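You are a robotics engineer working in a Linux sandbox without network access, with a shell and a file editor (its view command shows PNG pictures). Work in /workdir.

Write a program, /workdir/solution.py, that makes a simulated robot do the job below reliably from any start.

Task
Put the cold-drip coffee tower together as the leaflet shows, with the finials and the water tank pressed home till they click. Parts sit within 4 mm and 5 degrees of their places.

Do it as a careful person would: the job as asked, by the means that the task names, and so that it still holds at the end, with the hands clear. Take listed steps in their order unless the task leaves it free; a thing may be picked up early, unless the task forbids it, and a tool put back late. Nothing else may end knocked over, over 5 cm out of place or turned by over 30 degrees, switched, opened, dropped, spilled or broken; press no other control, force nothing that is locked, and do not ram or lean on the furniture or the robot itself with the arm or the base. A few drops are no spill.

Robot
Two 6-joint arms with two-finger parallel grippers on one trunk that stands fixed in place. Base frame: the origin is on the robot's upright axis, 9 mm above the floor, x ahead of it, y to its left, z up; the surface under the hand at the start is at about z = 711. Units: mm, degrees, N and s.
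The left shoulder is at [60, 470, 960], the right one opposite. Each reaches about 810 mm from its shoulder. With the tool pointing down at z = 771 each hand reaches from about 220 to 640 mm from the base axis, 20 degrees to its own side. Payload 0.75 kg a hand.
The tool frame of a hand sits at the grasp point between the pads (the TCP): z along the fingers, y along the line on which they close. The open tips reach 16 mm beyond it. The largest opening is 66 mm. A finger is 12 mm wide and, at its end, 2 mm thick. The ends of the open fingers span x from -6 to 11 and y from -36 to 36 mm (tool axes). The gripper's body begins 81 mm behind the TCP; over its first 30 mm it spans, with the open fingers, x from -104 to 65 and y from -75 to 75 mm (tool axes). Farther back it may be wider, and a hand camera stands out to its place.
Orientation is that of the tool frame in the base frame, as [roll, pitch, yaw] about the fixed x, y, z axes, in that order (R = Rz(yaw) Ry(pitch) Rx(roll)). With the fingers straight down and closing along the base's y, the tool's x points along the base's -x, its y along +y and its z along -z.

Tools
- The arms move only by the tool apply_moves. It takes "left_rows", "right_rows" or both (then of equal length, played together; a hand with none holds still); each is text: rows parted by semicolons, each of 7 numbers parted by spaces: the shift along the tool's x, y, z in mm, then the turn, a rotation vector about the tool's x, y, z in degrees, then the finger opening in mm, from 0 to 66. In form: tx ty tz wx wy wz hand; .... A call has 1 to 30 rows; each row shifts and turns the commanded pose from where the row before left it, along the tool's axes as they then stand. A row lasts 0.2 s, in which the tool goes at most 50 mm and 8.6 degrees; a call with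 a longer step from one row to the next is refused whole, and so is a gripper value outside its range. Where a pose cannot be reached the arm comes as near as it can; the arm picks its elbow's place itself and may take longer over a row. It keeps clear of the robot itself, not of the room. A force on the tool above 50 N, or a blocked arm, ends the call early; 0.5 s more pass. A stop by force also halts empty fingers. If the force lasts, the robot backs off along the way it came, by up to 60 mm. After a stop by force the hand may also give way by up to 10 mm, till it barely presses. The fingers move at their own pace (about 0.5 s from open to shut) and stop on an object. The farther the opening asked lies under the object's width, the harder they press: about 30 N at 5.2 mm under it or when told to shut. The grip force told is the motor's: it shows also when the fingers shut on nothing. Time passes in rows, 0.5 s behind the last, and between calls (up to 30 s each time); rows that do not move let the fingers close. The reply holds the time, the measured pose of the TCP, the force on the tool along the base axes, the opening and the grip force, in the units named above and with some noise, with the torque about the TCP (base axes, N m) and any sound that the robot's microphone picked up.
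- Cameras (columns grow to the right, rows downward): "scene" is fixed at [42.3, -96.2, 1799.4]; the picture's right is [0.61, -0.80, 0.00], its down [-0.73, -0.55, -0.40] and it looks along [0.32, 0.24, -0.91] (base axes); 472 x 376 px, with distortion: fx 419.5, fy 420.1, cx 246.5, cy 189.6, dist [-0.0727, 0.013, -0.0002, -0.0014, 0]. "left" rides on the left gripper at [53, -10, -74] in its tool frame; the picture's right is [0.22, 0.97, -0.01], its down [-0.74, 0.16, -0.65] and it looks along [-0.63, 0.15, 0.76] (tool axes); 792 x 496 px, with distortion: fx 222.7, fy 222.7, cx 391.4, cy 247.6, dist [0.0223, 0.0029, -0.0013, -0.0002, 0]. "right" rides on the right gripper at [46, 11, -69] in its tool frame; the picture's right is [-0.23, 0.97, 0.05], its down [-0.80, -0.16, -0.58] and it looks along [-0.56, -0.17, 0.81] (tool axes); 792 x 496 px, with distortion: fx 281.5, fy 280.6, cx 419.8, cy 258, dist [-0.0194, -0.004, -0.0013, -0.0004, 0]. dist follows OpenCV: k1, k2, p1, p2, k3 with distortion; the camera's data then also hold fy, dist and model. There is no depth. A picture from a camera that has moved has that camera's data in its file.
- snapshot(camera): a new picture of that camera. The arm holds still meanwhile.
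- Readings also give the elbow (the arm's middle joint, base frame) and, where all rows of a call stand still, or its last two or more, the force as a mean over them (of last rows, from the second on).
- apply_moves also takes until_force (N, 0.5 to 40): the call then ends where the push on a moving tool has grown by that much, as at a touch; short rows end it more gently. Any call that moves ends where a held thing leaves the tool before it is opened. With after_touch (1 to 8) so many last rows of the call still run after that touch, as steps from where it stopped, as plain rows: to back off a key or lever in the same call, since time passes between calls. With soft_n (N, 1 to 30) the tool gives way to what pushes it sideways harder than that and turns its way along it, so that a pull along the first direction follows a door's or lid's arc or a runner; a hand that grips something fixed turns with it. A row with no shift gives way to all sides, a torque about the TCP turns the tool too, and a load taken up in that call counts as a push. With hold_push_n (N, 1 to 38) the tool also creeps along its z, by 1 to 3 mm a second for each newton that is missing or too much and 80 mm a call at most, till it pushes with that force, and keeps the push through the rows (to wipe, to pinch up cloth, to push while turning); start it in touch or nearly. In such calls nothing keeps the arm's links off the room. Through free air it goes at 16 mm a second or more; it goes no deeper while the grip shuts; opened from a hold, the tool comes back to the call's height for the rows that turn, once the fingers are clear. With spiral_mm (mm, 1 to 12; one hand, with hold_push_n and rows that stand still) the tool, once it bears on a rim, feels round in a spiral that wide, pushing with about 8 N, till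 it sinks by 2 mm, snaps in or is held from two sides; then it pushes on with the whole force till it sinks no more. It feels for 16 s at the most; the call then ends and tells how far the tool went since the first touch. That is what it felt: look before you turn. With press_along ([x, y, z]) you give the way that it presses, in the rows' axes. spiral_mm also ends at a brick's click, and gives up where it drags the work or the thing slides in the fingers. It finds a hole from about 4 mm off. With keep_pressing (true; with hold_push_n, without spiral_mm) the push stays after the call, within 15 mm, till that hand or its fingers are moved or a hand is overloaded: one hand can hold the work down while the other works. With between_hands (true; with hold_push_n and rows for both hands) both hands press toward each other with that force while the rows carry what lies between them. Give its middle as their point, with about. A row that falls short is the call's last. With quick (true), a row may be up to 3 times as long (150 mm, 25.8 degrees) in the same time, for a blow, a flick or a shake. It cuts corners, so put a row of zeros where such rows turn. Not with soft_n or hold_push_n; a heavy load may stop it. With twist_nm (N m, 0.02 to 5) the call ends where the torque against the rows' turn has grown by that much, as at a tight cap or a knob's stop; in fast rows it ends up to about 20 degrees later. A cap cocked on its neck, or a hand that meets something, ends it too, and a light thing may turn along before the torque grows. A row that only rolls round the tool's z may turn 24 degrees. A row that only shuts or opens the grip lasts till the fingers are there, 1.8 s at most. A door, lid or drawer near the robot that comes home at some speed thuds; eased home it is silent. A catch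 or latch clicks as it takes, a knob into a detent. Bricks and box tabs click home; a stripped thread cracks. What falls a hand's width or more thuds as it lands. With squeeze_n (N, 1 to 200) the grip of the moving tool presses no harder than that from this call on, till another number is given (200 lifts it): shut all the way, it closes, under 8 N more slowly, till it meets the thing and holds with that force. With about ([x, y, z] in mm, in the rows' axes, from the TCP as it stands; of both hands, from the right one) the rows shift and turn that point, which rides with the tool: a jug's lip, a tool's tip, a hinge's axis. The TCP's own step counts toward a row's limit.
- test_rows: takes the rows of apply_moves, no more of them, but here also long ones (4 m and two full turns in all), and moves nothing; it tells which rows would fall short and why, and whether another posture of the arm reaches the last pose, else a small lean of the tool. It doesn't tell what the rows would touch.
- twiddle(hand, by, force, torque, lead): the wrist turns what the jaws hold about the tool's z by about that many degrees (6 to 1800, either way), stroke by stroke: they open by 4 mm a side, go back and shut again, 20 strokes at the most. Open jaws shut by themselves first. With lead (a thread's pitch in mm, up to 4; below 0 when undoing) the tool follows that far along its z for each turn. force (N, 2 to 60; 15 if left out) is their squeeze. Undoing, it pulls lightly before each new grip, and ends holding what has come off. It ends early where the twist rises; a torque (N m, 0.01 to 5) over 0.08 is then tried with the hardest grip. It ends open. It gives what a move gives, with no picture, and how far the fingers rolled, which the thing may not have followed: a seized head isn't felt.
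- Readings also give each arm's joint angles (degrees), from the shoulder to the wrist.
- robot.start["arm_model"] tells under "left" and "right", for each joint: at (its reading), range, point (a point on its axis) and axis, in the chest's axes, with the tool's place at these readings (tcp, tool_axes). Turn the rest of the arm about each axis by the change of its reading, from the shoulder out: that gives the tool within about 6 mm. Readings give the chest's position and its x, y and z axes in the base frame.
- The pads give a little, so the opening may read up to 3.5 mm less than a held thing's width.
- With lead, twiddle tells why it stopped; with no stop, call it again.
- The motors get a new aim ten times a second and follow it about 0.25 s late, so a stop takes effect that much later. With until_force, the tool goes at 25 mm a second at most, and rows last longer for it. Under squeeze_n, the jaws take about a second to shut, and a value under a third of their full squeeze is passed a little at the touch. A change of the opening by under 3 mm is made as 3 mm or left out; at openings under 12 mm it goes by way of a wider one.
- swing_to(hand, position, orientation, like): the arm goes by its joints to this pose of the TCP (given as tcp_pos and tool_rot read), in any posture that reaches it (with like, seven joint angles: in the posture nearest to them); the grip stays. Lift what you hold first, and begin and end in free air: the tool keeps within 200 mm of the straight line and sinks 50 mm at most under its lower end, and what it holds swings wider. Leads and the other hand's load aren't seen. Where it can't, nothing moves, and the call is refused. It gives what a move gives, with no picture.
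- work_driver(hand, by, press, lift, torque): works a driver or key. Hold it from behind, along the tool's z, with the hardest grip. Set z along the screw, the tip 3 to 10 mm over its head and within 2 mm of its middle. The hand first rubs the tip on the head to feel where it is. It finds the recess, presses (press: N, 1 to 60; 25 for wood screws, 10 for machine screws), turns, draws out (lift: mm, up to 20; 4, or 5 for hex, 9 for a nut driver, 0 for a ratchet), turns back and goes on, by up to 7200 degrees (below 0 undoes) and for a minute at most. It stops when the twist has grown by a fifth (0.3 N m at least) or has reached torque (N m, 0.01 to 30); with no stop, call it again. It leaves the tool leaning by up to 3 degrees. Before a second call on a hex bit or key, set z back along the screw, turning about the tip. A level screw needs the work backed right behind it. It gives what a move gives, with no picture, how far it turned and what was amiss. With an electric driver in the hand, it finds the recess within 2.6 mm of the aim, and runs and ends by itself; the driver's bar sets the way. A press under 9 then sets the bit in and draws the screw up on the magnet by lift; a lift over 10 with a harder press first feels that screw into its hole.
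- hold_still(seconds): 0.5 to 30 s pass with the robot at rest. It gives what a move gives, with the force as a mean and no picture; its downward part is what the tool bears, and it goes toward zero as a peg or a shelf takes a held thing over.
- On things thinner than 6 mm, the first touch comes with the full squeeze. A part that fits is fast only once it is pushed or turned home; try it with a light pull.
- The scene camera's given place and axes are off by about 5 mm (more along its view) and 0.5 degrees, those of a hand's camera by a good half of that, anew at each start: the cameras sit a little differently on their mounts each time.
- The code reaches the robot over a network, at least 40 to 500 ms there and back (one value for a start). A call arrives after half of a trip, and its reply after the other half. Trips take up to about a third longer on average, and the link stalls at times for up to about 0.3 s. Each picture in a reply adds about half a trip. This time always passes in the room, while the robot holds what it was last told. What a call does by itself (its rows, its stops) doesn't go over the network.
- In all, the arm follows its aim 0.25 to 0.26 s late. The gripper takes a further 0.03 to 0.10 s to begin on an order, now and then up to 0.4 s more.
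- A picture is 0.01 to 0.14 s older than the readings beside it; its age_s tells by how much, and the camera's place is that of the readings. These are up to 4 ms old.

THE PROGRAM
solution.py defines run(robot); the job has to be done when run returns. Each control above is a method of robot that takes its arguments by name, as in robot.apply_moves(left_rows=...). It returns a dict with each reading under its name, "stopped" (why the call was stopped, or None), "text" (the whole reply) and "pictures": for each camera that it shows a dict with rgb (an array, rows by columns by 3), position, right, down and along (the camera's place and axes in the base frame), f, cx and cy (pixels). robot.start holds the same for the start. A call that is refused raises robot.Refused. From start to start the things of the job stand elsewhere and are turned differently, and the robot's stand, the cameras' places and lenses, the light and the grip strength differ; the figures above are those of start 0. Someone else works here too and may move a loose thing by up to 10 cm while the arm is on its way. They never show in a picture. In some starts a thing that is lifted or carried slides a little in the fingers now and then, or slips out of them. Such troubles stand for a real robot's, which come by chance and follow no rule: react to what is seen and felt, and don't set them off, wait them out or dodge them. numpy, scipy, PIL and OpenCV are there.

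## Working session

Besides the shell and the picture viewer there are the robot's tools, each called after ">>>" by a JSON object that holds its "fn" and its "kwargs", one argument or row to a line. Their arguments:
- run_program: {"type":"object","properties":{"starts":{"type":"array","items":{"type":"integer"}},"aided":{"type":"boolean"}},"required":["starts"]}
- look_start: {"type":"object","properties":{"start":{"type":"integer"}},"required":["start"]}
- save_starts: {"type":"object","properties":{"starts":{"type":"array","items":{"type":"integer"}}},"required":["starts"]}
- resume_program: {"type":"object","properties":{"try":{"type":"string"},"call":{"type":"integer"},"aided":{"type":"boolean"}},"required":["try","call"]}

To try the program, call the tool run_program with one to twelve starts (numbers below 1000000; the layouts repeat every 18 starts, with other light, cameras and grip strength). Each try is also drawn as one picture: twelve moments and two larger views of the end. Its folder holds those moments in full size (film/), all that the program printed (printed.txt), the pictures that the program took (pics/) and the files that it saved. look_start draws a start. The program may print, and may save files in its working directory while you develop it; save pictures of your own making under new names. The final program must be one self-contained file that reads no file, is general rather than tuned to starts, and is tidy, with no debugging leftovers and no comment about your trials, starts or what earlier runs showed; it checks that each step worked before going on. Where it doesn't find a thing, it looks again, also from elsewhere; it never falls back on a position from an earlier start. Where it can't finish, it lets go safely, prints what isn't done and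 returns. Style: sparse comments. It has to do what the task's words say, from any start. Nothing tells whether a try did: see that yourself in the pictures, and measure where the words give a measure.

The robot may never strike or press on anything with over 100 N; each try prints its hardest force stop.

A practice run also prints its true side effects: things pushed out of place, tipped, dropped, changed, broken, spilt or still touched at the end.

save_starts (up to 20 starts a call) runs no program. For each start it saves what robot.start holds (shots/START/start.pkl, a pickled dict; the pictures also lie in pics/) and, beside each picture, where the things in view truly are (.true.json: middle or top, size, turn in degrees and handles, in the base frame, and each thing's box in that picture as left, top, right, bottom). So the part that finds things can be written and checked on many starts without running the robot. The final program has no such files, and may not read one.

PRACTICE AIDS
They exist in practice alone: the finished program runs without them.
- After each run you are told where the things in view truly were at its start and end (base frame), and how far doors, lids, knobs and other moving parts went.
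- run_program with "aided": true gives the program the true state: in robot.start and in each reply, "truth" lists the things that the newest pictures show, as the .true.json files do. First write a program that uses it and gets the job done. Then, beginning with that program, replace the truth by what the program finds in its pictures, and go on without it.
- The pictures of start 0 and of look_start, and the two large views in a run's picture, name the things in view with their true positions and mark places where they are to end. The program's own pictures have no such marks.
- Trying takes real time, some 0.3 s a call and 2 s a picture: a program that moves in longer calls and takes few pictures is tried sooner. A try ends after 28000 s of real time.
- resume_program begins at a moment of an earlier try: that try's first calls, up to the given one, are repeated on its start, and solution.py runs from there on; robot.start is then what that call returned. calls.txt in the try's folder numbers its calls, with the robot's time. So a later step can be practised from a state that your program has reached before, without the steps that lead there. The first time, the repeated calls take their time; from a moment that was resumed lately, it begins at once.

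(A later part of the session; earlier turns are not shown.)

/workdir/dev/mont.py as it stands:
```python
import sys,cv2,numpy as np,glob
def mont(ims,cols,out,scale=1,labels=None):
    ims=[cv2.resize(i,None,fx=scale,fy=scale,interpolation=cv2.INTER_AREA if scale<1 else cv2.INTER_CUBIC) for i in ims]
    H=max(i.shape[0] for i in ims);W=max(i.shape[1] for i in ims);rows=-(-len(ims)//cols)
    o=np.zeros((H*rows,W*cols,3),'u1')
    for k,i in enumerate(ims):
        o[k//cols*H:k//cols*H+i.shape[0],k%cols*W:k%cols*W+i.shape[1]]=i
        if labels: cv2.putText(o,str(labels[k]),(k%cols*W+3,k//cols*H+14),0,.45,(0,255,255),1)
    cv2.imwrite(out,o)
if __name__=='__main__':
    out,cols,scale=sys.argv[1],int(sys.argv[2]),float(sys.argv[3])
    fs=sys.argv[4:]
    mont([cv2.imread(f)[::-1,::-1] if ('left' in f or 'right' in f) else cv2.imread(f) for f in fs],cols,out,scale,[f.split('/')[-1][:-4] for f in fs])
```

```bash
cd /workdir && ls -la . src dev && cat src/a_geom.py
```

```text
.:
total 48
drwxr-xr-x  9 agent agent 4096 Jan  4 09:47 .
drwxr-xr-x 22 root  root  4096 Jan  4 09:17 ..
drwxr-xr-x  2 agent agent 4096 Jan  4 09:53 dev
drwxr-xr-x  2 agent agent 4096 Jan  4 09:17 pics
drwxr-xr-x 15 agent agent 4096 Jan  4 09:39 runs
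drwxr-xr-x 19 agent agent 4096 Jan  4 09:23 shots
-rw-r--r--  1 agent agent 7955 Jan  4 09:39 solution.py
drwxr-xr-x  2 agent agent 4096 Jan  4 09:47 src
drwxr-xr-x  3 agent agent 4096 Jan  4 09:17 start0
drwxr-xr-x  2 agent agent 4096 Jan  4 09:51 v

dev:
total 474676
drwxr-xr-x 2 agent agent     4096 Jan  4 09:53 .
drwxr-xr-x 9 agent agent     4096 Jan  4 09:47 ..
-rw-r--r-- 1 agent agent    35504 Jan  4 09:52 ba0.pkl
-rw-r--r-- 1 agent agent     3411 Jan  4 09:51 ba0.py
-rw-r--r-- 1 agent agent     2250 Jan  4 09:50 ba1.py
-rw-r--r-- 1 agent agent    36520 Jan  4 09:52 ba14.pkl
-rw-r--r-- 1 agent agent    36520 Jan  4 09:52 ba16.pkl
-rw-r--r-- 1 agent agent    35159 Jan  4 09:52 ba3.pkl
-rw-r--r-- 1 agent agent    36520 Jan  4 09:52 ba7.pkl
-rw-r--r-- 1 agent agent    38220 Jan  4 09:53 ba9.pkl
-rw-r--r-- 1 agent agent      219 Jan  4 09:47 build.py
-rw-r--r-- 1 agent agent     1287 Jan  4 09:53 dims.py
-rw-r--r-- 1 agent agent    34717 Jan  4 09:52 fit0.pkl
-rw-r--r-- 1 agent agent    34717 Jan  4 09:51 fit14.pkl
-rw-r--r-- 1 agent agent    34717 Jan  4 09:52 fit16.pkl
-rw-r--r-- 1 agent agent    33671 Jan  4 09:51 fit3.pkl
-rw-r--r-- 1 agent agent    34717 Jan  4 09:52 fit7.pkl
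-rw-r--r-- 1 agent agent    36289 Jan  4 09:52 fit9.pkl
-rw-r--r-- 1 agent agent  9264563 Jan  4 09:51 h1.pkl
-rw-r--r-- 1 agent agent  9091345 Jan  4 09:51 h2.pkl
-rw-r--r-- 1 agent agent      499 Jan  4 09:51 h2.py
-rw-r--r-- 1 agent agent     2587 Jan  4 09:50 hough.py
-rw-r--r-- 1 agent agent  1880073 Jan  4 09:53 kin.pkl
-rw-r--r-- 1 agent agent      471 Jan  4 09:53 kin.py
-rw-r--r-- 1 agent agent     1844 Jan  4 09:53 kin2.py
-rw-r--r-- 1 agent agent     1472 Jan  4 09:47 lib.py
-rw-r--r-- 1 agent agent      812 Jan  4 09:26 mont.py
-rw-r--r-- 1 agent agent      974 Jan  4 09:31 plot.py
-rw-r--r-- 1 agent agent 76954836 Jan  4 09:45 views0.pkl
-rw-r--r-- 1 agent agent 76965975 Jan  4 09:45 views14.pkl
-rw-r--r-- 1 agent agent 76937364 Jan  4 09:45 views16.pkl
-rw-r--r-- 1 agent agent 76932669 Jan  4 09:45 views3.pkl
-rw-r--r-- 1 agent agent 76974519 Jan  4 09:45 views7.pkl
-rw-r--r-- 1 agent agent 80523077 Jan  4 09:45 views9.pkl
-rw-r--r-- 1 agent agent     4801 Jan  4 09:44 x_base.py

src:
total 28
drwxr-xr-x 2 agent agent 4096 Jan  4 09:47 .
drwxr-xr-x 9 agent agent 4096 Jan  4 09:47 ..
-rw-r--r-- 1 agent agent 3239 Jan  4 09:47 a_geom.py
-rw-r--r-- 1 agent agent 7175 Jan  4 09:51 b_shapes.py
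-rw-r--r-- 1 agent agent 5150 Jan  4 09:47 c_view.py
import itertools

import cv2
import numpy as np
from scipy.spatial import ConvexHull
from scipy.spatial.transform import Rotation

HANDS = ("left", "right")
SHOULDER = {"left": np.array([60.0, 470.0, 960.0]), "right": np.array([60.0, -470.0, 960.0])}
UPPER_ARM, ELBOW_BEND, FOREARM, HAND_LENGTH = 305.94, np.arctan2(60, 300), 300.0, 199.7
UP = np.array([0.0, 0.0, 1.0])
DEG = np.pi / 180
norm = np.linalg.norm


# ---------------------------------------------------------------- geometry

def frame(rot=None, pos=(0, 0, 0)):
    out = np.eye(4)
    if rot is not None:
        out[:3, :3] = rot
    out[:3, 3] = pos
    return out


def inverse(pose):
    return frame(pose[:3, :3].T, -pose[:3, :3].T @ pose[:3, 3])


def apply(pose, points):
    return np.asarray(points, float) @ pose[:3, :3].T + pose[:3, 3]


def unapply(pose, points):
    return (points - pose[:3, 3]) @ pose[:3, :3]


def turn(vector):
    return cv2.Rodrigues(np.asarray(vector, float))[0]


def turn_of(rot):
    return Rotation.from_matrix(rot).as_rotvec()


def rot_z(angle):
    return turn([0, 0, angle])


def rot_y(angle):
    return turn([0, angle, 0])


def unit(v):
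    return v / (norm(v, axis=-1, keepdims=True) + 1e-12)


def shifted(pose, by):
    return frame(pose[:3, :3], pose[:3, 3] + by)


def nudged(pose, step):
    return frame(turn(step[3:]) @ pose[:3, :3], pose[:3, 3] + step[:3])


def gap(a, b):
    return np.r_[b[:3, 3] - a[:3, 3], turn_of(b[:3, :3] @ a[:3, :3].T)]


def lever(arm):
    """Maps a small motion about one point to the same motion about that point plus arm."""
    out = np.eye(6)
    out[:3, 3:] = np.cross(arm, np.eye(3))
    return out


def tool_rot(heading, tilt, roll=0.0):
    return rot_z(heading) @ rot_y(np.pi - tilt) @ rot_z(roll)


def bearing(v):
    return np.arctan2(v[1], v[0])


def wrap(angle, period=2 * np.pi):
    return (angle + period / 2) % period - period / 2


def chain(side, q):
    """Tool pose, and a point and the axis of each joint."""
    waist = rot_z(q[0])
    elbow = SHOULDER[side] + waist @ rot_y(q[1] + ELBOW_BEND)[:, 2] * UPPER_ARM
    fore = waist @ rot_y(q[1] + q[2]) @ rot_z(q[3])
    wrist = elbow + fore[:, 2] * FOREARM
    rot = fore @ rot_y(q[4]) @ rot_z(q[5])
    points = np.array([SHOULDER[side], SHOULDER[side], elbow, wrist, wrist, wrist])
    axes = np.array([UP, waist[:, 1], waist[:, 1], fore[:, 2], fore[:, 1], rot[:, 2]])
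    return frame(rot, wrist + rot[:, 2] * HAND_LENGTH), points, axes


def jacobian(side, q):
    pose, points, axes = chain(side, q)
    return np.vstack([np.cross(axes, pose[:3, 3] - points).T, axes.T])


def joints(side, pose):
    wrist = pose[:3, 3] - pose[:3, 2] * HAND_LENGTH - SHOULDER[side]
    span, lean = norm(wrist), np.arctan2(np.hypot(*wrist[:2]), wrist[2])
    upper = lean - np.arccos(min(1, (UPPER_ARM ** 2 + span ** 2 - FOREARM ** 2) / (2 * UPPER_ARM * span)))
    fore = lean + np.arccos(min(1, (FOREARM ** 2 + span ** 2 - UPPER_ARM ** 2) / (2 * FOREARM * span)))
    m = (rot_z(bearing(wrist)) @ rot_y(fore)).T @ pose[:3, :3]
    return np.array([bearing(wrist), upper - ELBOW_BEND, fore - upper + ELBOW_BEND,
                     np.arctan2(m[1, 2], m[0, 2]), np.arccos(min(1, m[2, 2])), np.arctan2(m[2, 1], -m[2, 0])])
```

```bash
cd /workdir && cat src/b_shapes.py src/c_view.py
```

```text
# ---------------------------------------------------------------- shapes

POST_CIRCLE = 62.0
CORNERS = POST_CIRCLE * np.array([[np.cos(a), np.sin(a), 0] for a in np.radians([90, 210, 330])])


def circle(radius, z, centre=(0, 0, 0)):
    a = np.linspace(0, 2 * np.pi, int(np.clip(radius * 3, 24, 160)), endpoint=False)
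    out = np.c_[np.cos(a), np.sin(a), 0 * a]
    return centre + out * radius + z * UP, np.cross(UP, out)


def segment(a, b, step=2.5):
    a, b = np.asarray(a, float), np.asarray(b, float)
    n = max(1, int(norm(b - a) / step))
    return a + np.outer((np.arange(n) + 0.5) / n, b - a), np.tile(unit(b - a), (n, 1))


def joined(curves):
    return (np.vstack([c[0] for c in curves]), np.vstack([c[1] for c in curves]),
            np.concatenate([np.full(len(c[0]), i) for i, c in enumerate(curves)]))


class Turned:
    """A solid of revolution. Its profile runs (radius, z, shows as an edge) from the foot to the top."""

    def __init__(self, profile, clear=False, holes=None):
        self.profile = np.array(profile, float)
        self.clear = clear
        self.radius, self.height = self.profile[:, :2].max(0)
        self.curves = [circle(r, z) for r, z, shows in self.profile if shows]
        if holes:
            self.curves += [circle(*holes, corner) for corner in CORNERS]
        a, b = self.profile[:-1, :2], self.profile[1:, :2]
        self.walls = [(p, q) for p, q in zip(a, b) if q[1] - p[1] > 1.5]

    def edges(self, eye):
        curves = list(self.curves)
        for (r0, z0), (r1, z1) in self.walls:
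            cosine = (r0 + (r1 - r0) * (eye[2] - z0) / (z1 - z0)) / (np.hypot(*eye[:2]) + 1e-6)
            for sign in (-1, 1):
                if abs(cosine) < 0.97:
                    out = rot_z(bearing(eye) + sign * np.arccos(cosine))[:, 0]
                    curves.append(segment(out * r0 + z0 * UP, out * r1 + z1 * UP))
                else:
                    curves.append((np.zeros((0, 3)),) * 2)
        return joined(curves)

    def hides(self, points, eye):
        (r0, z0), (dr, dz) = self.profile[:-1, :2].T, np.diff(self.profile[:, :2], axis=0).T
        d = unit(eye - points)
        pz, vz = points[:, 2:], d[:, 2:] + 1e-9
        aa, ab, bb = ((u[:, :2] * v[:, :2]).sum(1)[:, None] for u, v in ((d, d), (d, points), (points, points)))
        flat = dz == 0
        t = (z0[flat] - pz) / vz
        along = (np.sqrt(np.abs(aa * t * t + 2 * ab * t + bb)) - r0[flat]) / dr[flat]
        hit = ((t > 0.8) & (along > 0) & (along < 1)).any(1)
        r0, z0, dr, dz = r0[~flat], z0[~flat], dr[~flat], dz[~flat]
        m, n = dr / dz * vz, r0 - 0.03 * np.sign(dz) + dr / dz * (pz - z0)
        a, b, c = aa - m * m + 1e-12, ab - m * n, bb - n * n
        disc = b * b - a * c
        for sign in (-1, 1):
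            t = (sign * np.sqrt(np.abs(disc)) - b) / a
            along = (pz + t * vz - z0) / dz
            hit |= ((disc > 0) & (t > 0.8) & (along > 0) & (along < 1)).any(1)
        return hit


class Shelf:
    """A triangle with round corners, a hole at each corner and one in the middle."""

    clear, height, corner, radius = False, 10.0, 15.0, POST_CIRCLE + 15.0

    def __init__(self, bore):
        self.bore = bore
        self.curves = []
        for z in (0, self.height):
            for a, b, c in (np.roll(CORNERS, k, 0) for k in range(3)):
                out = -unit(c) * self.corner + z * UP
                points, tangents = circle(self.corner, z, a)
                keep = (points - a) @ unit(a) > self.corner / 2
                self.curves += [segment(a + out, b + out), (points[keep], tangents[keep])]
            self.curves.append(circle(bore, z))
        self.curves += [circle(5.2, self.height, corner) for corner in CORNERS]

    def edges(self, eye):
        return joined(self.curves)

    def outside(self, points):
        """Signed distance in the shelf's plane."""
        p = points[..., None, :2] - CORNERS[:, :2]
        side = (np.roll(CORNERS, 1, 0) - CORNERS)[:, :2]
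        along = np.clip((p * side).sum(-1) / (3 * POST_CIRCLE ** 2), 0, 1)
        d = norm(p - along[..., None] * side, axis=-1).min(-1)
        inner = (points[..., :2] @ CORNERS[:, :2].T).min(-1) > -POST_CIRCLE ** 2 / 2
        return np.maximum(np.where(inner, -d, d) - self.corner, self.bore - norm(points[..., :2], axis=-1))

    def hides(self, points, eye):
        d = unit(eye - points)
        t = (np.linspace(0, self.height, 4) - points[:, 2:]) / (d[:, 2:] + 1e-9)
        return ((t > 0.8) & (self.outside(points[:, None] + t[..., None] * d[:, None]) < 0)).any(1)


SHAPES = {
    "base": Turned([(0, 0, 0), (82, 0, 1), (82, 22, 1), (34.5, 22, 0), (34.5, 25, 1), (31.5, 25, 1), (31.5, 22, 0), (0, 22, 0)], holes=(5.6, 22)),
    "coaster": Turned([(0, 0, 0), (30, 0, 1), (30, 12, 1), (0, 12, 0)]),
    "beaker": Turned([(0, 0, 0), (28, 0, 1), (28, 72, 1), (25.5, 72, 1), (25.5, 3, 1), (0, 3, 0)], clear=True),
    "long post": Turned([(0, 0, 0), (5, 0, 1), (5, 16, 0), (10, 16, 1), (10, 120, 1), (4, 120, 1), (4, 149.5, 0), (1.5, 153, 1), (0, 153, 0)]),
    "filter shelf": Shelf(21.5),
    "cup": Turned([(0, 0, 0), (19.5, 0, 1), (19.5, 14, 0), (27, 14, 1), (27, 66, 1), (24, 66, 1), (24, 17, 0), (0, 17, 0)], clear=True),
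    "sieve": Turned([(0, 0, 0), (22.4, 0, 0), (22.4, 2, 1), (3, 2, 0), (3, 32, 0), (6.5, 32, 1), (6.5, 41.5, 1), (5, 43.5, 1), (0, 43.5, 0)]),
    "spreader": Turned([(0, 0, 0), (30, 0, 1), (30, 16.8, 1), (27.5, 16.8, 1), (27.5, 9, 0), (0, 9, 0)]),
    "short post": Turned([(0, 0, 0), (10, 0, 1), (10, 88, 1), (4, 88, 1), (4, 106.5, 0), (1.5, 110, 1), (0, 110, 0)]),
    "valve shelf": Shelf(12.3),
    "finial": Turned([(0, 0, 0), (9, 0, 1), (9, 15, 0), (7.5, 17.5, 1), (0, 18, 0)]),
    "valve": Turned([(0, 0, 0), (2, 0, 1), (4, 7, 0), (4, 16, 0), (11, 17, 1), (11, 27, 0), (16.5, 27, 1), (16.5, 37, 1), (16.5, 43, 1), (16.5, 48, 1), (9.6, 48, 1), (9, 34, 0), (0, 34, 0)]),
    "tank": Turned([(0, 0, 0), (8, 0, 1), (8, 14, 0), (27, 30, 0), (27, 95, 1), (24.5, 95, 1), (24.5, 30, 0), (0, 14, 0)], clear=True),
    "lid": Turned([(0, 0, 0), (24, 0, 0), (24, 5, 0), (30, 5, 1), (30, 10, 1), (4, 10, 0), (4, 16, 0), (8, 16, 1), (8, 25.5, 1), (5.8, 28, 1), (0, 28, 0)]),
}


class Convex:
    def __init__(self, corners):
        self.corners = np.array(corners, float)
        self.planes = np.unique(ConvexHull(self.corners).equations.round(5), axis=0)

    def hides(self, points, eye, margin):
        at_eye = self.planes[:, :3] @ eye + self.planes[:, 3] - margin
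        rate = (points - eye) @ self.planes[:, :3].T + 1e-9
        t = -at_eye / rate
        return np.where(rate < 0, t, 0).max(1) < np.where(rate > 0, t, 1).min(1).clip(max=1)


def block(x, y, z):
    return Convex(list(itertools.product(x, y, z)))


# The finger on the tool's +y side, with the grip shut.
FINGER = [Convex([(4, 0.5, 17), (-5, -0.3, 15), (4, 2, 17), (-5, 2, 15), (15, 6, -38), (15, 24, -37),
                  (-30, 7, -53), (-24, 24, -37), (-30, 26, -53)]),
          Convex([(x, y, z) for y in (7, 27) for x, z in
                  ((15, -39), (22, -47), (23, -53), (18, -59), (-28, -59), (-30, -53))]),
          block((-23, 15), (8, 27), (-58, -90))]

# ---------------------------------------------------------------- pictures

def camera_pose(picture):
    u, _, v = np.linalg.svd(np.array([picture["right"], picture["down"], picture["along"]]).T)
    return frame(u @ v, picture["position"])


def sample(image, uv):
    flat = uv.reshape(-1, 2).astype(np.float32)
    flat = np.vstack([flat, np.zeros((-len(flat) % 1024 or 1024, 2), np.float32)]).reshape(-1, 1024, 2)
    out = cv2.remap(image, flat, None, cv2.INTER_LINEAR).reshape(-1, *image.shape[2:])
    return out[:uv.size // 2].reshape(uv.shape[:-1] + image.shape[2:])


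class View:
    """One picture, its lens and its edges."""

    def __init__(self, camera, picture):
        self.camera = camera
        self.stated = camera_pose(picture)
        self.pose = self.stated
        self.rgb = np.asarray(picture["rgb"])
        self.size = np.array(self.rgb.shape[1::-1])
        self.focal = np.array([picture["f"], picture.get("fy", picture["f"])])
        self.centre = np.array([picture["cx"], picture["cy"]])
        self.dist = picture.get("dist", np.zeros(5))
        self.cache = {}

    def project(self, points):
        p = unapply(self.pose, points)
        depth = np.maximum(p[..., 2], 1e-3)
        x, y = (p[..., 0] / depth).clip(-2.6, 2.6), (p[..., 1] / depth).clip(-1.8, 1.8)
        k1, k2, p1, p2, k3 = self.dist
        r2 = x * x + y * y
        limited = np.minimum(r2, 1.3 * ((self.size / 2 / self.focal) ** 2).sum())
        k = 1 + limited * (k1 + limited * (k2 + limited * k3))
        return np.stack([x * k + 2 * p1 * x * y + p2 * (r2 + 2 * x * x),
                         y * k + p1 * (r2 + 2 * y * y) + 2 * p2 * x * y], -1) * self.focal + self.centre

    def inside(self, uv, border=4):
        return ((uv > border) & (uv < self.size - 1 - border)).all(-1)

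    def normals(self, points, tangents):
        d = self.project(points + 0.2 * tangents) - self.project(points - 0.2 * tangents)
        return unit(d[..., ::-1] * [1, -1])

    def sensitivity(self, points, normals):
        """Pixels along the normals for each millimetre that the points move."""
        moved = self.project(points[:, None] + 0.05 * np.eye(3)) - self.project(points)[:, None]
        return (moved * normals[:, None]).sum(-1) / 0.05

    def gradients(self):
        if "gradients" not in self.cache:
            mix = np.array([[0.58, 0.58, 0.58], [1.0, -1.0, 0], [0.58, 0.58, -1.16]], np.float32)
            image = cv2.GaussianBlur(16 * np.sqrt(self.rgb.astype(np.float32) + 12) @ mix.T, (0, 0), 0.7)
            gx, gy = (cv2.Scharr(image, -1, *d) / 32 for d in ((1, 0), (0, 1)))
            size = np.sqrt((gx * gx + gy * gy).sum(2))[self.rgb.max(2) > 70]
            noise = max(0.6, np.percentile(size, 35)) if size.size else 1.0
            self.cache["gradients"] = gx / noise, gy / noise
        return self.cache["gradients"]

    def edge_field(self, blur):
        """Thin edges as (cos, sin) of twice their normal's angle, spread by blur pixels."""
        if "thin" not in self.cache:
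            gx, gy = self.gradients()
            field = cv2.GaussianBlur(np.dstack([(gx * gx - gy * gy).sum(2), 2 * (gx * gy).sum(2)]), (0, 0), 0.6)
            power = norm(field, axis=2)
            angle = np.arctan2(field[..., 1], field[..., 0]) / 2
            grid = np.dstack(np.meshgrid(*(np.arange(n, dtype=np.float32) for n in self.size)))
            step = np.dstack([np.cos(angle), np.sin(angle)])
            ridge = (power >= sample(power, grid + step)) & (power >= sample(power, grid - step))
            self.cache["thin"] = (field * (ridge / (power + 12))[..., None]).astype(np.float32)
        if blur not in self.cache:
            field = cv2.GaussianBlur(self.cache["thin"], (0, 0), blur) * (2.5 * blur)
            self.cache[blur] = field / np.maximum(1, norm(field, axis=2, keepdims=True))
        return self.cache[blur]

    def support(self, uv, normals, blur):
        field = sample(self.edge_field(blur), uv)
        nx, ny = normals[..., 0], normals[..., 1]
        return field[..., 0] * (nx * nx - ny * ny) + field[..., 1] * 2 * nx * ny

    def crossings(self, uv, normals, reach, keep=4):
        """Offsets and strengths of the edges that cross each normal."""
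        offsets = np.arange(-reach, reach + 0.1, 0.5)
        tangents = normals[:, ::-1] * [1, -1]
        at = (uv[:, None, None] + offsets[:, None, None] * normals[:, None, None]
              + np.array([-1.5, 0, 1.5])[:, None] * tangents[:, None, None])
        gx, gy = (sample(g, at).mean(2) for g in self.gradients())
        nx, ny = normals[:, :1, None], normals[:, 1:, None]
        across, along = norm(gx * nx + gy * ny, axis=2), norm(gx * ny - gy * nx, axis=2)
        a, b, c = across[:, :-2], across[:, 1:-1], across[:, 2:]
        strength = np.where((b > a) & (b >= c) & (b > 1.6) & (along[:, 1:-1] < 0.35 * b + 0.7), b, 0)
        place = offsets[1:-1] + 0.25 * (a - c) / np.minimum(a - 2 * b + c, -1e-6) * (strength > 0)
        best = np.argsort(-np.minimum(strength, 6) / (2 + np.abs(place)), axis=1)[:, :keep]
        return np.take_along_axis(place, best, 1), np.take_along_axis(strength, best, 1)
```

```bash
cd /workdir && cat dev/lib.py dev/x_base.py dev/build.py && cat dev/kin2.py
```

```text
import sys,glob,pickle,json,time,collections
sys.path.insert(0,'/workdir/dev')
for _f in sorted(glob.glob('/workdir/src/*.py')): exec(compile(open(_f).read(),_f,'exec'))
from mont import mont
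from plot import plot
np.set_printoptions(precision=2,suppress=True,linewidth=200)
NAME={'tower base':'base','cork coaster':'coaster','coffee beaker':'beaker','long tower post':'long post','short tower post':'short post','filter shelf':'filter shelf','valve shelf':'valve shelf','grounds cup':'cup','steel sieve':'sieve','drip spreader':'spreader','drip valve':'valve','tank lid':'lid','brass finial':'finial','water tank':'tank'}
SCALE=dict(zip([0,1,2,3,4,5,6,7,8,9,10,11,13,14,15,16,17],np.array([1.034, 0.968, 0.979, 0.983, 0.982, 1.041, 1.034, 1.011, 0.964, 0.914, 0.934, 0.923, 1.032, 0.998, 0.929, 1.043, 0.918])*170/164))
def vcrop(v,at,half,n=380,axes=None):
    at=np.array(at,float);z=unit(at-v.pose[:3,3]);x=unit(np.cross(z,UP));y=np.cross(z,x)
    if axes is not None: x,y=axes
    g=np.linspace(-half,half,n);uv=v.project(at+g[None,:,None]*x+g[:,None,None]*y).astype('f4')
    im=cv2.remap(np.ascontiguousarray(v.rgb[...,::-1]),uv,None,cv2.INTER_CUBIC)
    e=v.pose[:3,3].copy();nn=np.cross(x,y)
    def to(P):
        d=P-e;Q=e+d*(((at-e)@nn)/(d@nn))[:,None]-at;return (np.c_[Q@x,Q@y]/half+1)*(n-1)/2
    return im,to
def dots(im,uv,col,r=1):
    for p in uv:
        if np.abs(p).max()<1e4: cv2.circle(im,(int(p[0]*16),int(p[1]*16)),int(r*16),col,-1,cv2.LINE_AA,4)
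import numpy as np, pickle, cv2, time, os
from scipy.spatial.transform import Rotation as Ro
np.set_printoptions(precision=2,suppress=True,linewidth=200)
def pose(r,h):
    T=np.eye(4);T[:3,:3]=Ro.from_euler('xyz',r[h+'_tool_rot'],degrees=True).as_matrix();T[:3,3]=r[h+'_tcp_pos'];return T
def mk(R,p):
    T=np.eye(4);T[:3,:3]=R;T[:3,3]=p;return T
def campose(c):
    R=np.array([c['right'],c['down'],c['along']]).T
    u,_,v=np.linalg.svd(R);return mk(u@v,c['position'])
def down(yaw=0,tilt=0,roll=0):
    return Ro.from_euler('ZYZ',[yaw,180-tilt,roll],degrees=True).as_matrix()
class X:
    def __init__(s,robot):
        s.r=robot;s.last=robot.start;s.cmd={h:pose(s.last,h) for h in('left','right')};s.g={'left':66,'right':66};s.log=[];s.keep('start',robot.start)
        s.mount={h:np.linalg.inv(s.cmd[h])@campose(robot.start['pictures'][h]) for h in s.cmd if h in robot.start['pictures']}
    def keep(s,tag,r):
        s.last=r;s.log.append((tag,r,{h:T.copy() for h,T in s.cmd.items()}));return r
    def save(s):
        pickle.dump(s.log,open('log.pkl','wb'))
    def go(s,h,T,g=None,step=40,ang=8,**k):
        if g is not None: s.g[h]=g
        A=s.cmd[h];rv=Ro.from_matrix(A[:3,:3].T@T[:3,:3]).as_rotvec()
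        n=int(max(1,np.ceil(np.linalg.norm(T[:3,3]-A[:3,3])/step),np.ceil(np.degrees(np.linalg.norm(rv))/ang)))
        rows=[];P=A
        for i in range(1,n+1):
            Q=mk(A[:3,:3]@Ro.from_rotvec(rv*i/n).as_matrix(),A[:3,3]+(T[:3,3]-A[:3,3])*i/n);D=np.linalg.inv(P)@Q;P=Q
            rows.append(' '.join('%.3f'%x for x in [*D[:3,3],*Ro.from_matrix(D[:3,:3]).as_rotvec(degrees=True),s.g[h]]))
        s.cmd[h]=T.copy()
        for i in range(0,n,30):
            r=s.keep('go',s.r.apply_moves(**{h+'_rows':';'.join(rows[i:i+30])},**k))
        M=pose(r,h)
        print('go',h,T[:3,3],'err',M[:3,3]-T[:3,3],Ro.from_matrix(M[:3,:3]@T[:3,:3].T).as_rotvec(degrees=True),'F',r[h+'_force'],r['stopped'],list(r['pictures']),r['time_s'])
        return r
    def snap(s,c,tag='snap'):
        return s.keep(tag,s.r.snapshot(camera=c))
    def lookat(s,h,eye,at,up=(0,0,1)):
        z=np.array(at,float)-eye;z/=np.linalg.norm(z);x=np.cross(up,z);x/=np.linalg.norm(x)
        s.go(h,mk(np.array([x,np.cross(z,x),z]).T,eye)@np.linalg.inv(s.mount[h]))
SH={'left':np.array([60,470,960.]),'right':np.array([60,-470,960.])}
L1,A1,L2,L3=305.94,np.arctan2(60,300),300.,199.7
def Rz(a): c,s=np.cos(a),np.sin(a);return np.array([[c,-s,0],[s,c,0],[0,0,1]])
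def Ry(a): c,s=np.cos(a),np.sin(a);return np.array([[c,0,s],[0,1,0],[-s,0,c]])
def fk(h,q,full=False):
    q=np.radians(q);R1=Rz(q[0]);e=SH[h]+R1@Ry(q[1]+A1)[:,2]*L1
    R3=R1@Ry(q[1]+q[2]);w=e+R3[:,2]*L2;R4=R3@Rz(q[3]);R=R4@Ry(q[4])@Rz(q[5])
    T=mk(R,w+R[:,2]*L3)
    if full: return T,np.array([SH[h],SH[h],e,w,w,w]),np.array([[0,0,1],R1[:,1],R1[:,1],R3[:,2],R4[:,1],R[:,2]])
    return T
def ik(h,T):
    w=T[:3,3]-T[:3,2]*L3-SH[h];q0=np.arctan2(w[1],w[0]);r=np.hypot(w[0],w[1]);d=np.linalg.norm(w)
    a=np.arctan2(r,w[2])-np.arccos((L1*L1+d*d-L2*L2)/(2*L1*d));b=np.arctan2(r,w[2])+np.arccos((L2*L2+d*d-L1*L1)/(2*L2*d))
    M=(Rz(q0)@Ry(b)).T@T[:3,:3]
    return np.degrees([q0,a-A1,b-a+A1,np.arctan2(M[1,2],M[0,2]),np.arccos(M[2,2]),np.arctan2(M[2,1],-M[2,0])])
def jac(h,q):
    T,P,A=fk(h,q,True);return np.vstack([np.cross(A,T[:3,3]-P).T/1000,A.T])
def jq(r,h):
    q=np.delete(r[h+'_joint angles'],2)
    return q*[-1,1,1,-1,1,-1] if h=='left' else q
def swing(x,h,T):
    t=time.time();q=ik(h,T);q=q*[-1,1,1,-1,1,-1] if h=='left' else q
    x.cmd[h]=T.copy()
    r=x.keep('swing',x.r.swing_to(hand=h,position=T[:3,3].tolist(),orientation=Ro.from_matrix(T[:3,:3]).as_euler('xyz',degrees=True).tolist(),like=np.insert(q,2,0).tolist()))
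    r['real']=time.time()-t
    return r
def KM(c): return np.array([[c['f'],0,c['cx']],[0,c['fy'],c['cy']],[0,0,1]])
def ray(c,u,v):
    x,y=cv2.undistortPoints(np.array([[[u,v]]],float),KM(c),c['dist'])[0,0];return x*c['right']+y*c['down']+c['along']
def onz(c,u,v,z,ax=2):
    r=ray(c,u,v);return c['position']+r*(z-c['position'][ax])/r[ax]
def shot(s): return pickle.load(open(f'/workdir/shots/{s}/start.pkl','rb'))
def proj(c,P,T=None):
    T=campose(c) if T is None else T
    Q=(P-T[:3,3])@T[:3,:3];x,y=Q[...,0]/Q[...,2],Q[...,1]/Q[...,2];k1,k2,p1,p2,_=c['dist'];r=x*x+y*y;f=1+k1*r+k2*r*r
    return np.stack([c['f']*(x*f+2*p1*x*y+p2*(r+2*x*x))+c['cx'],c['fy']*(y*f+p1*(r+2*y*y)+2*p2*x*y)+c['cy']],-1)
def crop(c,at,half,n=380,T=None):
    T=campose(c) if T is None else T
    z=np.array(at)-T[:3,3];z/=np.linalg.norm(z);x=np.cross(z,[0,0,1]);x/=np.linalg.norm(x);y=np.cross(z,x);g=np.linspace(-half,half,n)
    uv=proj(c,np.array(at)+g[None,:,None]*x+g[:,None,None]*y,T).astype('f4')
    return cv2.remap(np.ascontiguousarray(c['rgb'][...,::-1]),uv[...,0],uv[...,1],cv2.INTER_CUBIC)
import glob,sys
def text(extra=()):
    return ''.join(open(f).read() for f in sorted(glob.glob('/workdir/src/*.py'))+list(extra))
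if __name__=='__main__':
    open('/workdir/solution.py','w').write(text(sys.argv[1:]))
from lib import *
from scipy.optimize import least_squares
DATA=pickle.load(open('/workdir/dev/kin.pkl','rb'))
def grav(h,q):
    T,P,A=chain(h,q)
    ms=[(1,.79,P[1]+(P[2]-P[1])*.68),(2,.32,P[2]+(P[3]-P[2])*.35),(3,.41,P[2]+(P[3]-P[2])*.84),(4,.115,P[3]+T[:3,2]*47),(5,.42+.17,apply(T,[-12,0,-112]))]
    return np.array([sum(np.cross(c-P[j],[0,0,-9.81e-3*m])@A[j] for k,m,c in ms if k>=j) for j in range(6)])
def backl(d,h,w):
    H=np.radians(d['hist']);p=np.zeros(6)
    for dq in np.diff(H,axis=0): p=np.clip(p-dq/w,-1,1)
    return p
for (s,h),L in DATA.items():
    for d in L:
        d['g']=grav(h,d['q']);d['b']=backl(d,h,.3*DEG);d['M']=inverse(d['T'])@d['C']
        d['W']=np.linalg.cholesky(np.linalg.inv(np.linalg.inv(d['H']+1e-6*np.eye(6))*4+np.diag([.3]*3+[.1*DEG]*3)**2)).T
def run(name,n,f,show=True):
    out=[];X=[]
    for (s,h),L in DATA.items():
        E=lambda x:[gap(f(h,d,x[6:])@nudged(d['M'],x[:6]*[1,1,1,DEG,DEG,DEG]),d['true']) for d in L]
        o=least_squares(lambda x:np.r_[np.concatenate([d['W']@e for d,e in zip(L,E(x))]),x[:6]/[2,2,2,.25,.25,.25],x[6:]/5],np.zeros(6+n),loss='soft_l1',f_scale=2)
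        e=np.array(E(o.x))/[1,1,1,DEG,DEG,DEG];out.append(e);X.append(o.x)
        for d,a in zip(L,e): d['e']=a
        if show: print(s,h[0],len(L),o.x,np.median(abs(e),0)*1.48)
    print(name,np.median(abs(np.vstack(out)),0)*1.48);return np.array(X)
if __name__=='__main__':
    print(np.array([d['g'] for L in DATA.values() for d in L]).mean(0),np.array([d['g'] for L in DATA.values() for d in L]).std(0))
    run('off',6,lambda h,d,x:chain(h,d['q']+x*DEG)[0],False)
    run('off+g',10,lambda h,d,x:chain(h,d['q']+(x[:6]+np.r_[0,x[6:10],0]*d['g'])*DEG)[0])
    X=run('off+g+b',16,lambda h,d,x:chain(h,d['q']+(x[:6]+np.r_[0,x[6:10],0]*d['g']+x[10:]*d['b'])*DEG)[0],False);print(X.mean(0),X.std(0),sep='\n')
```

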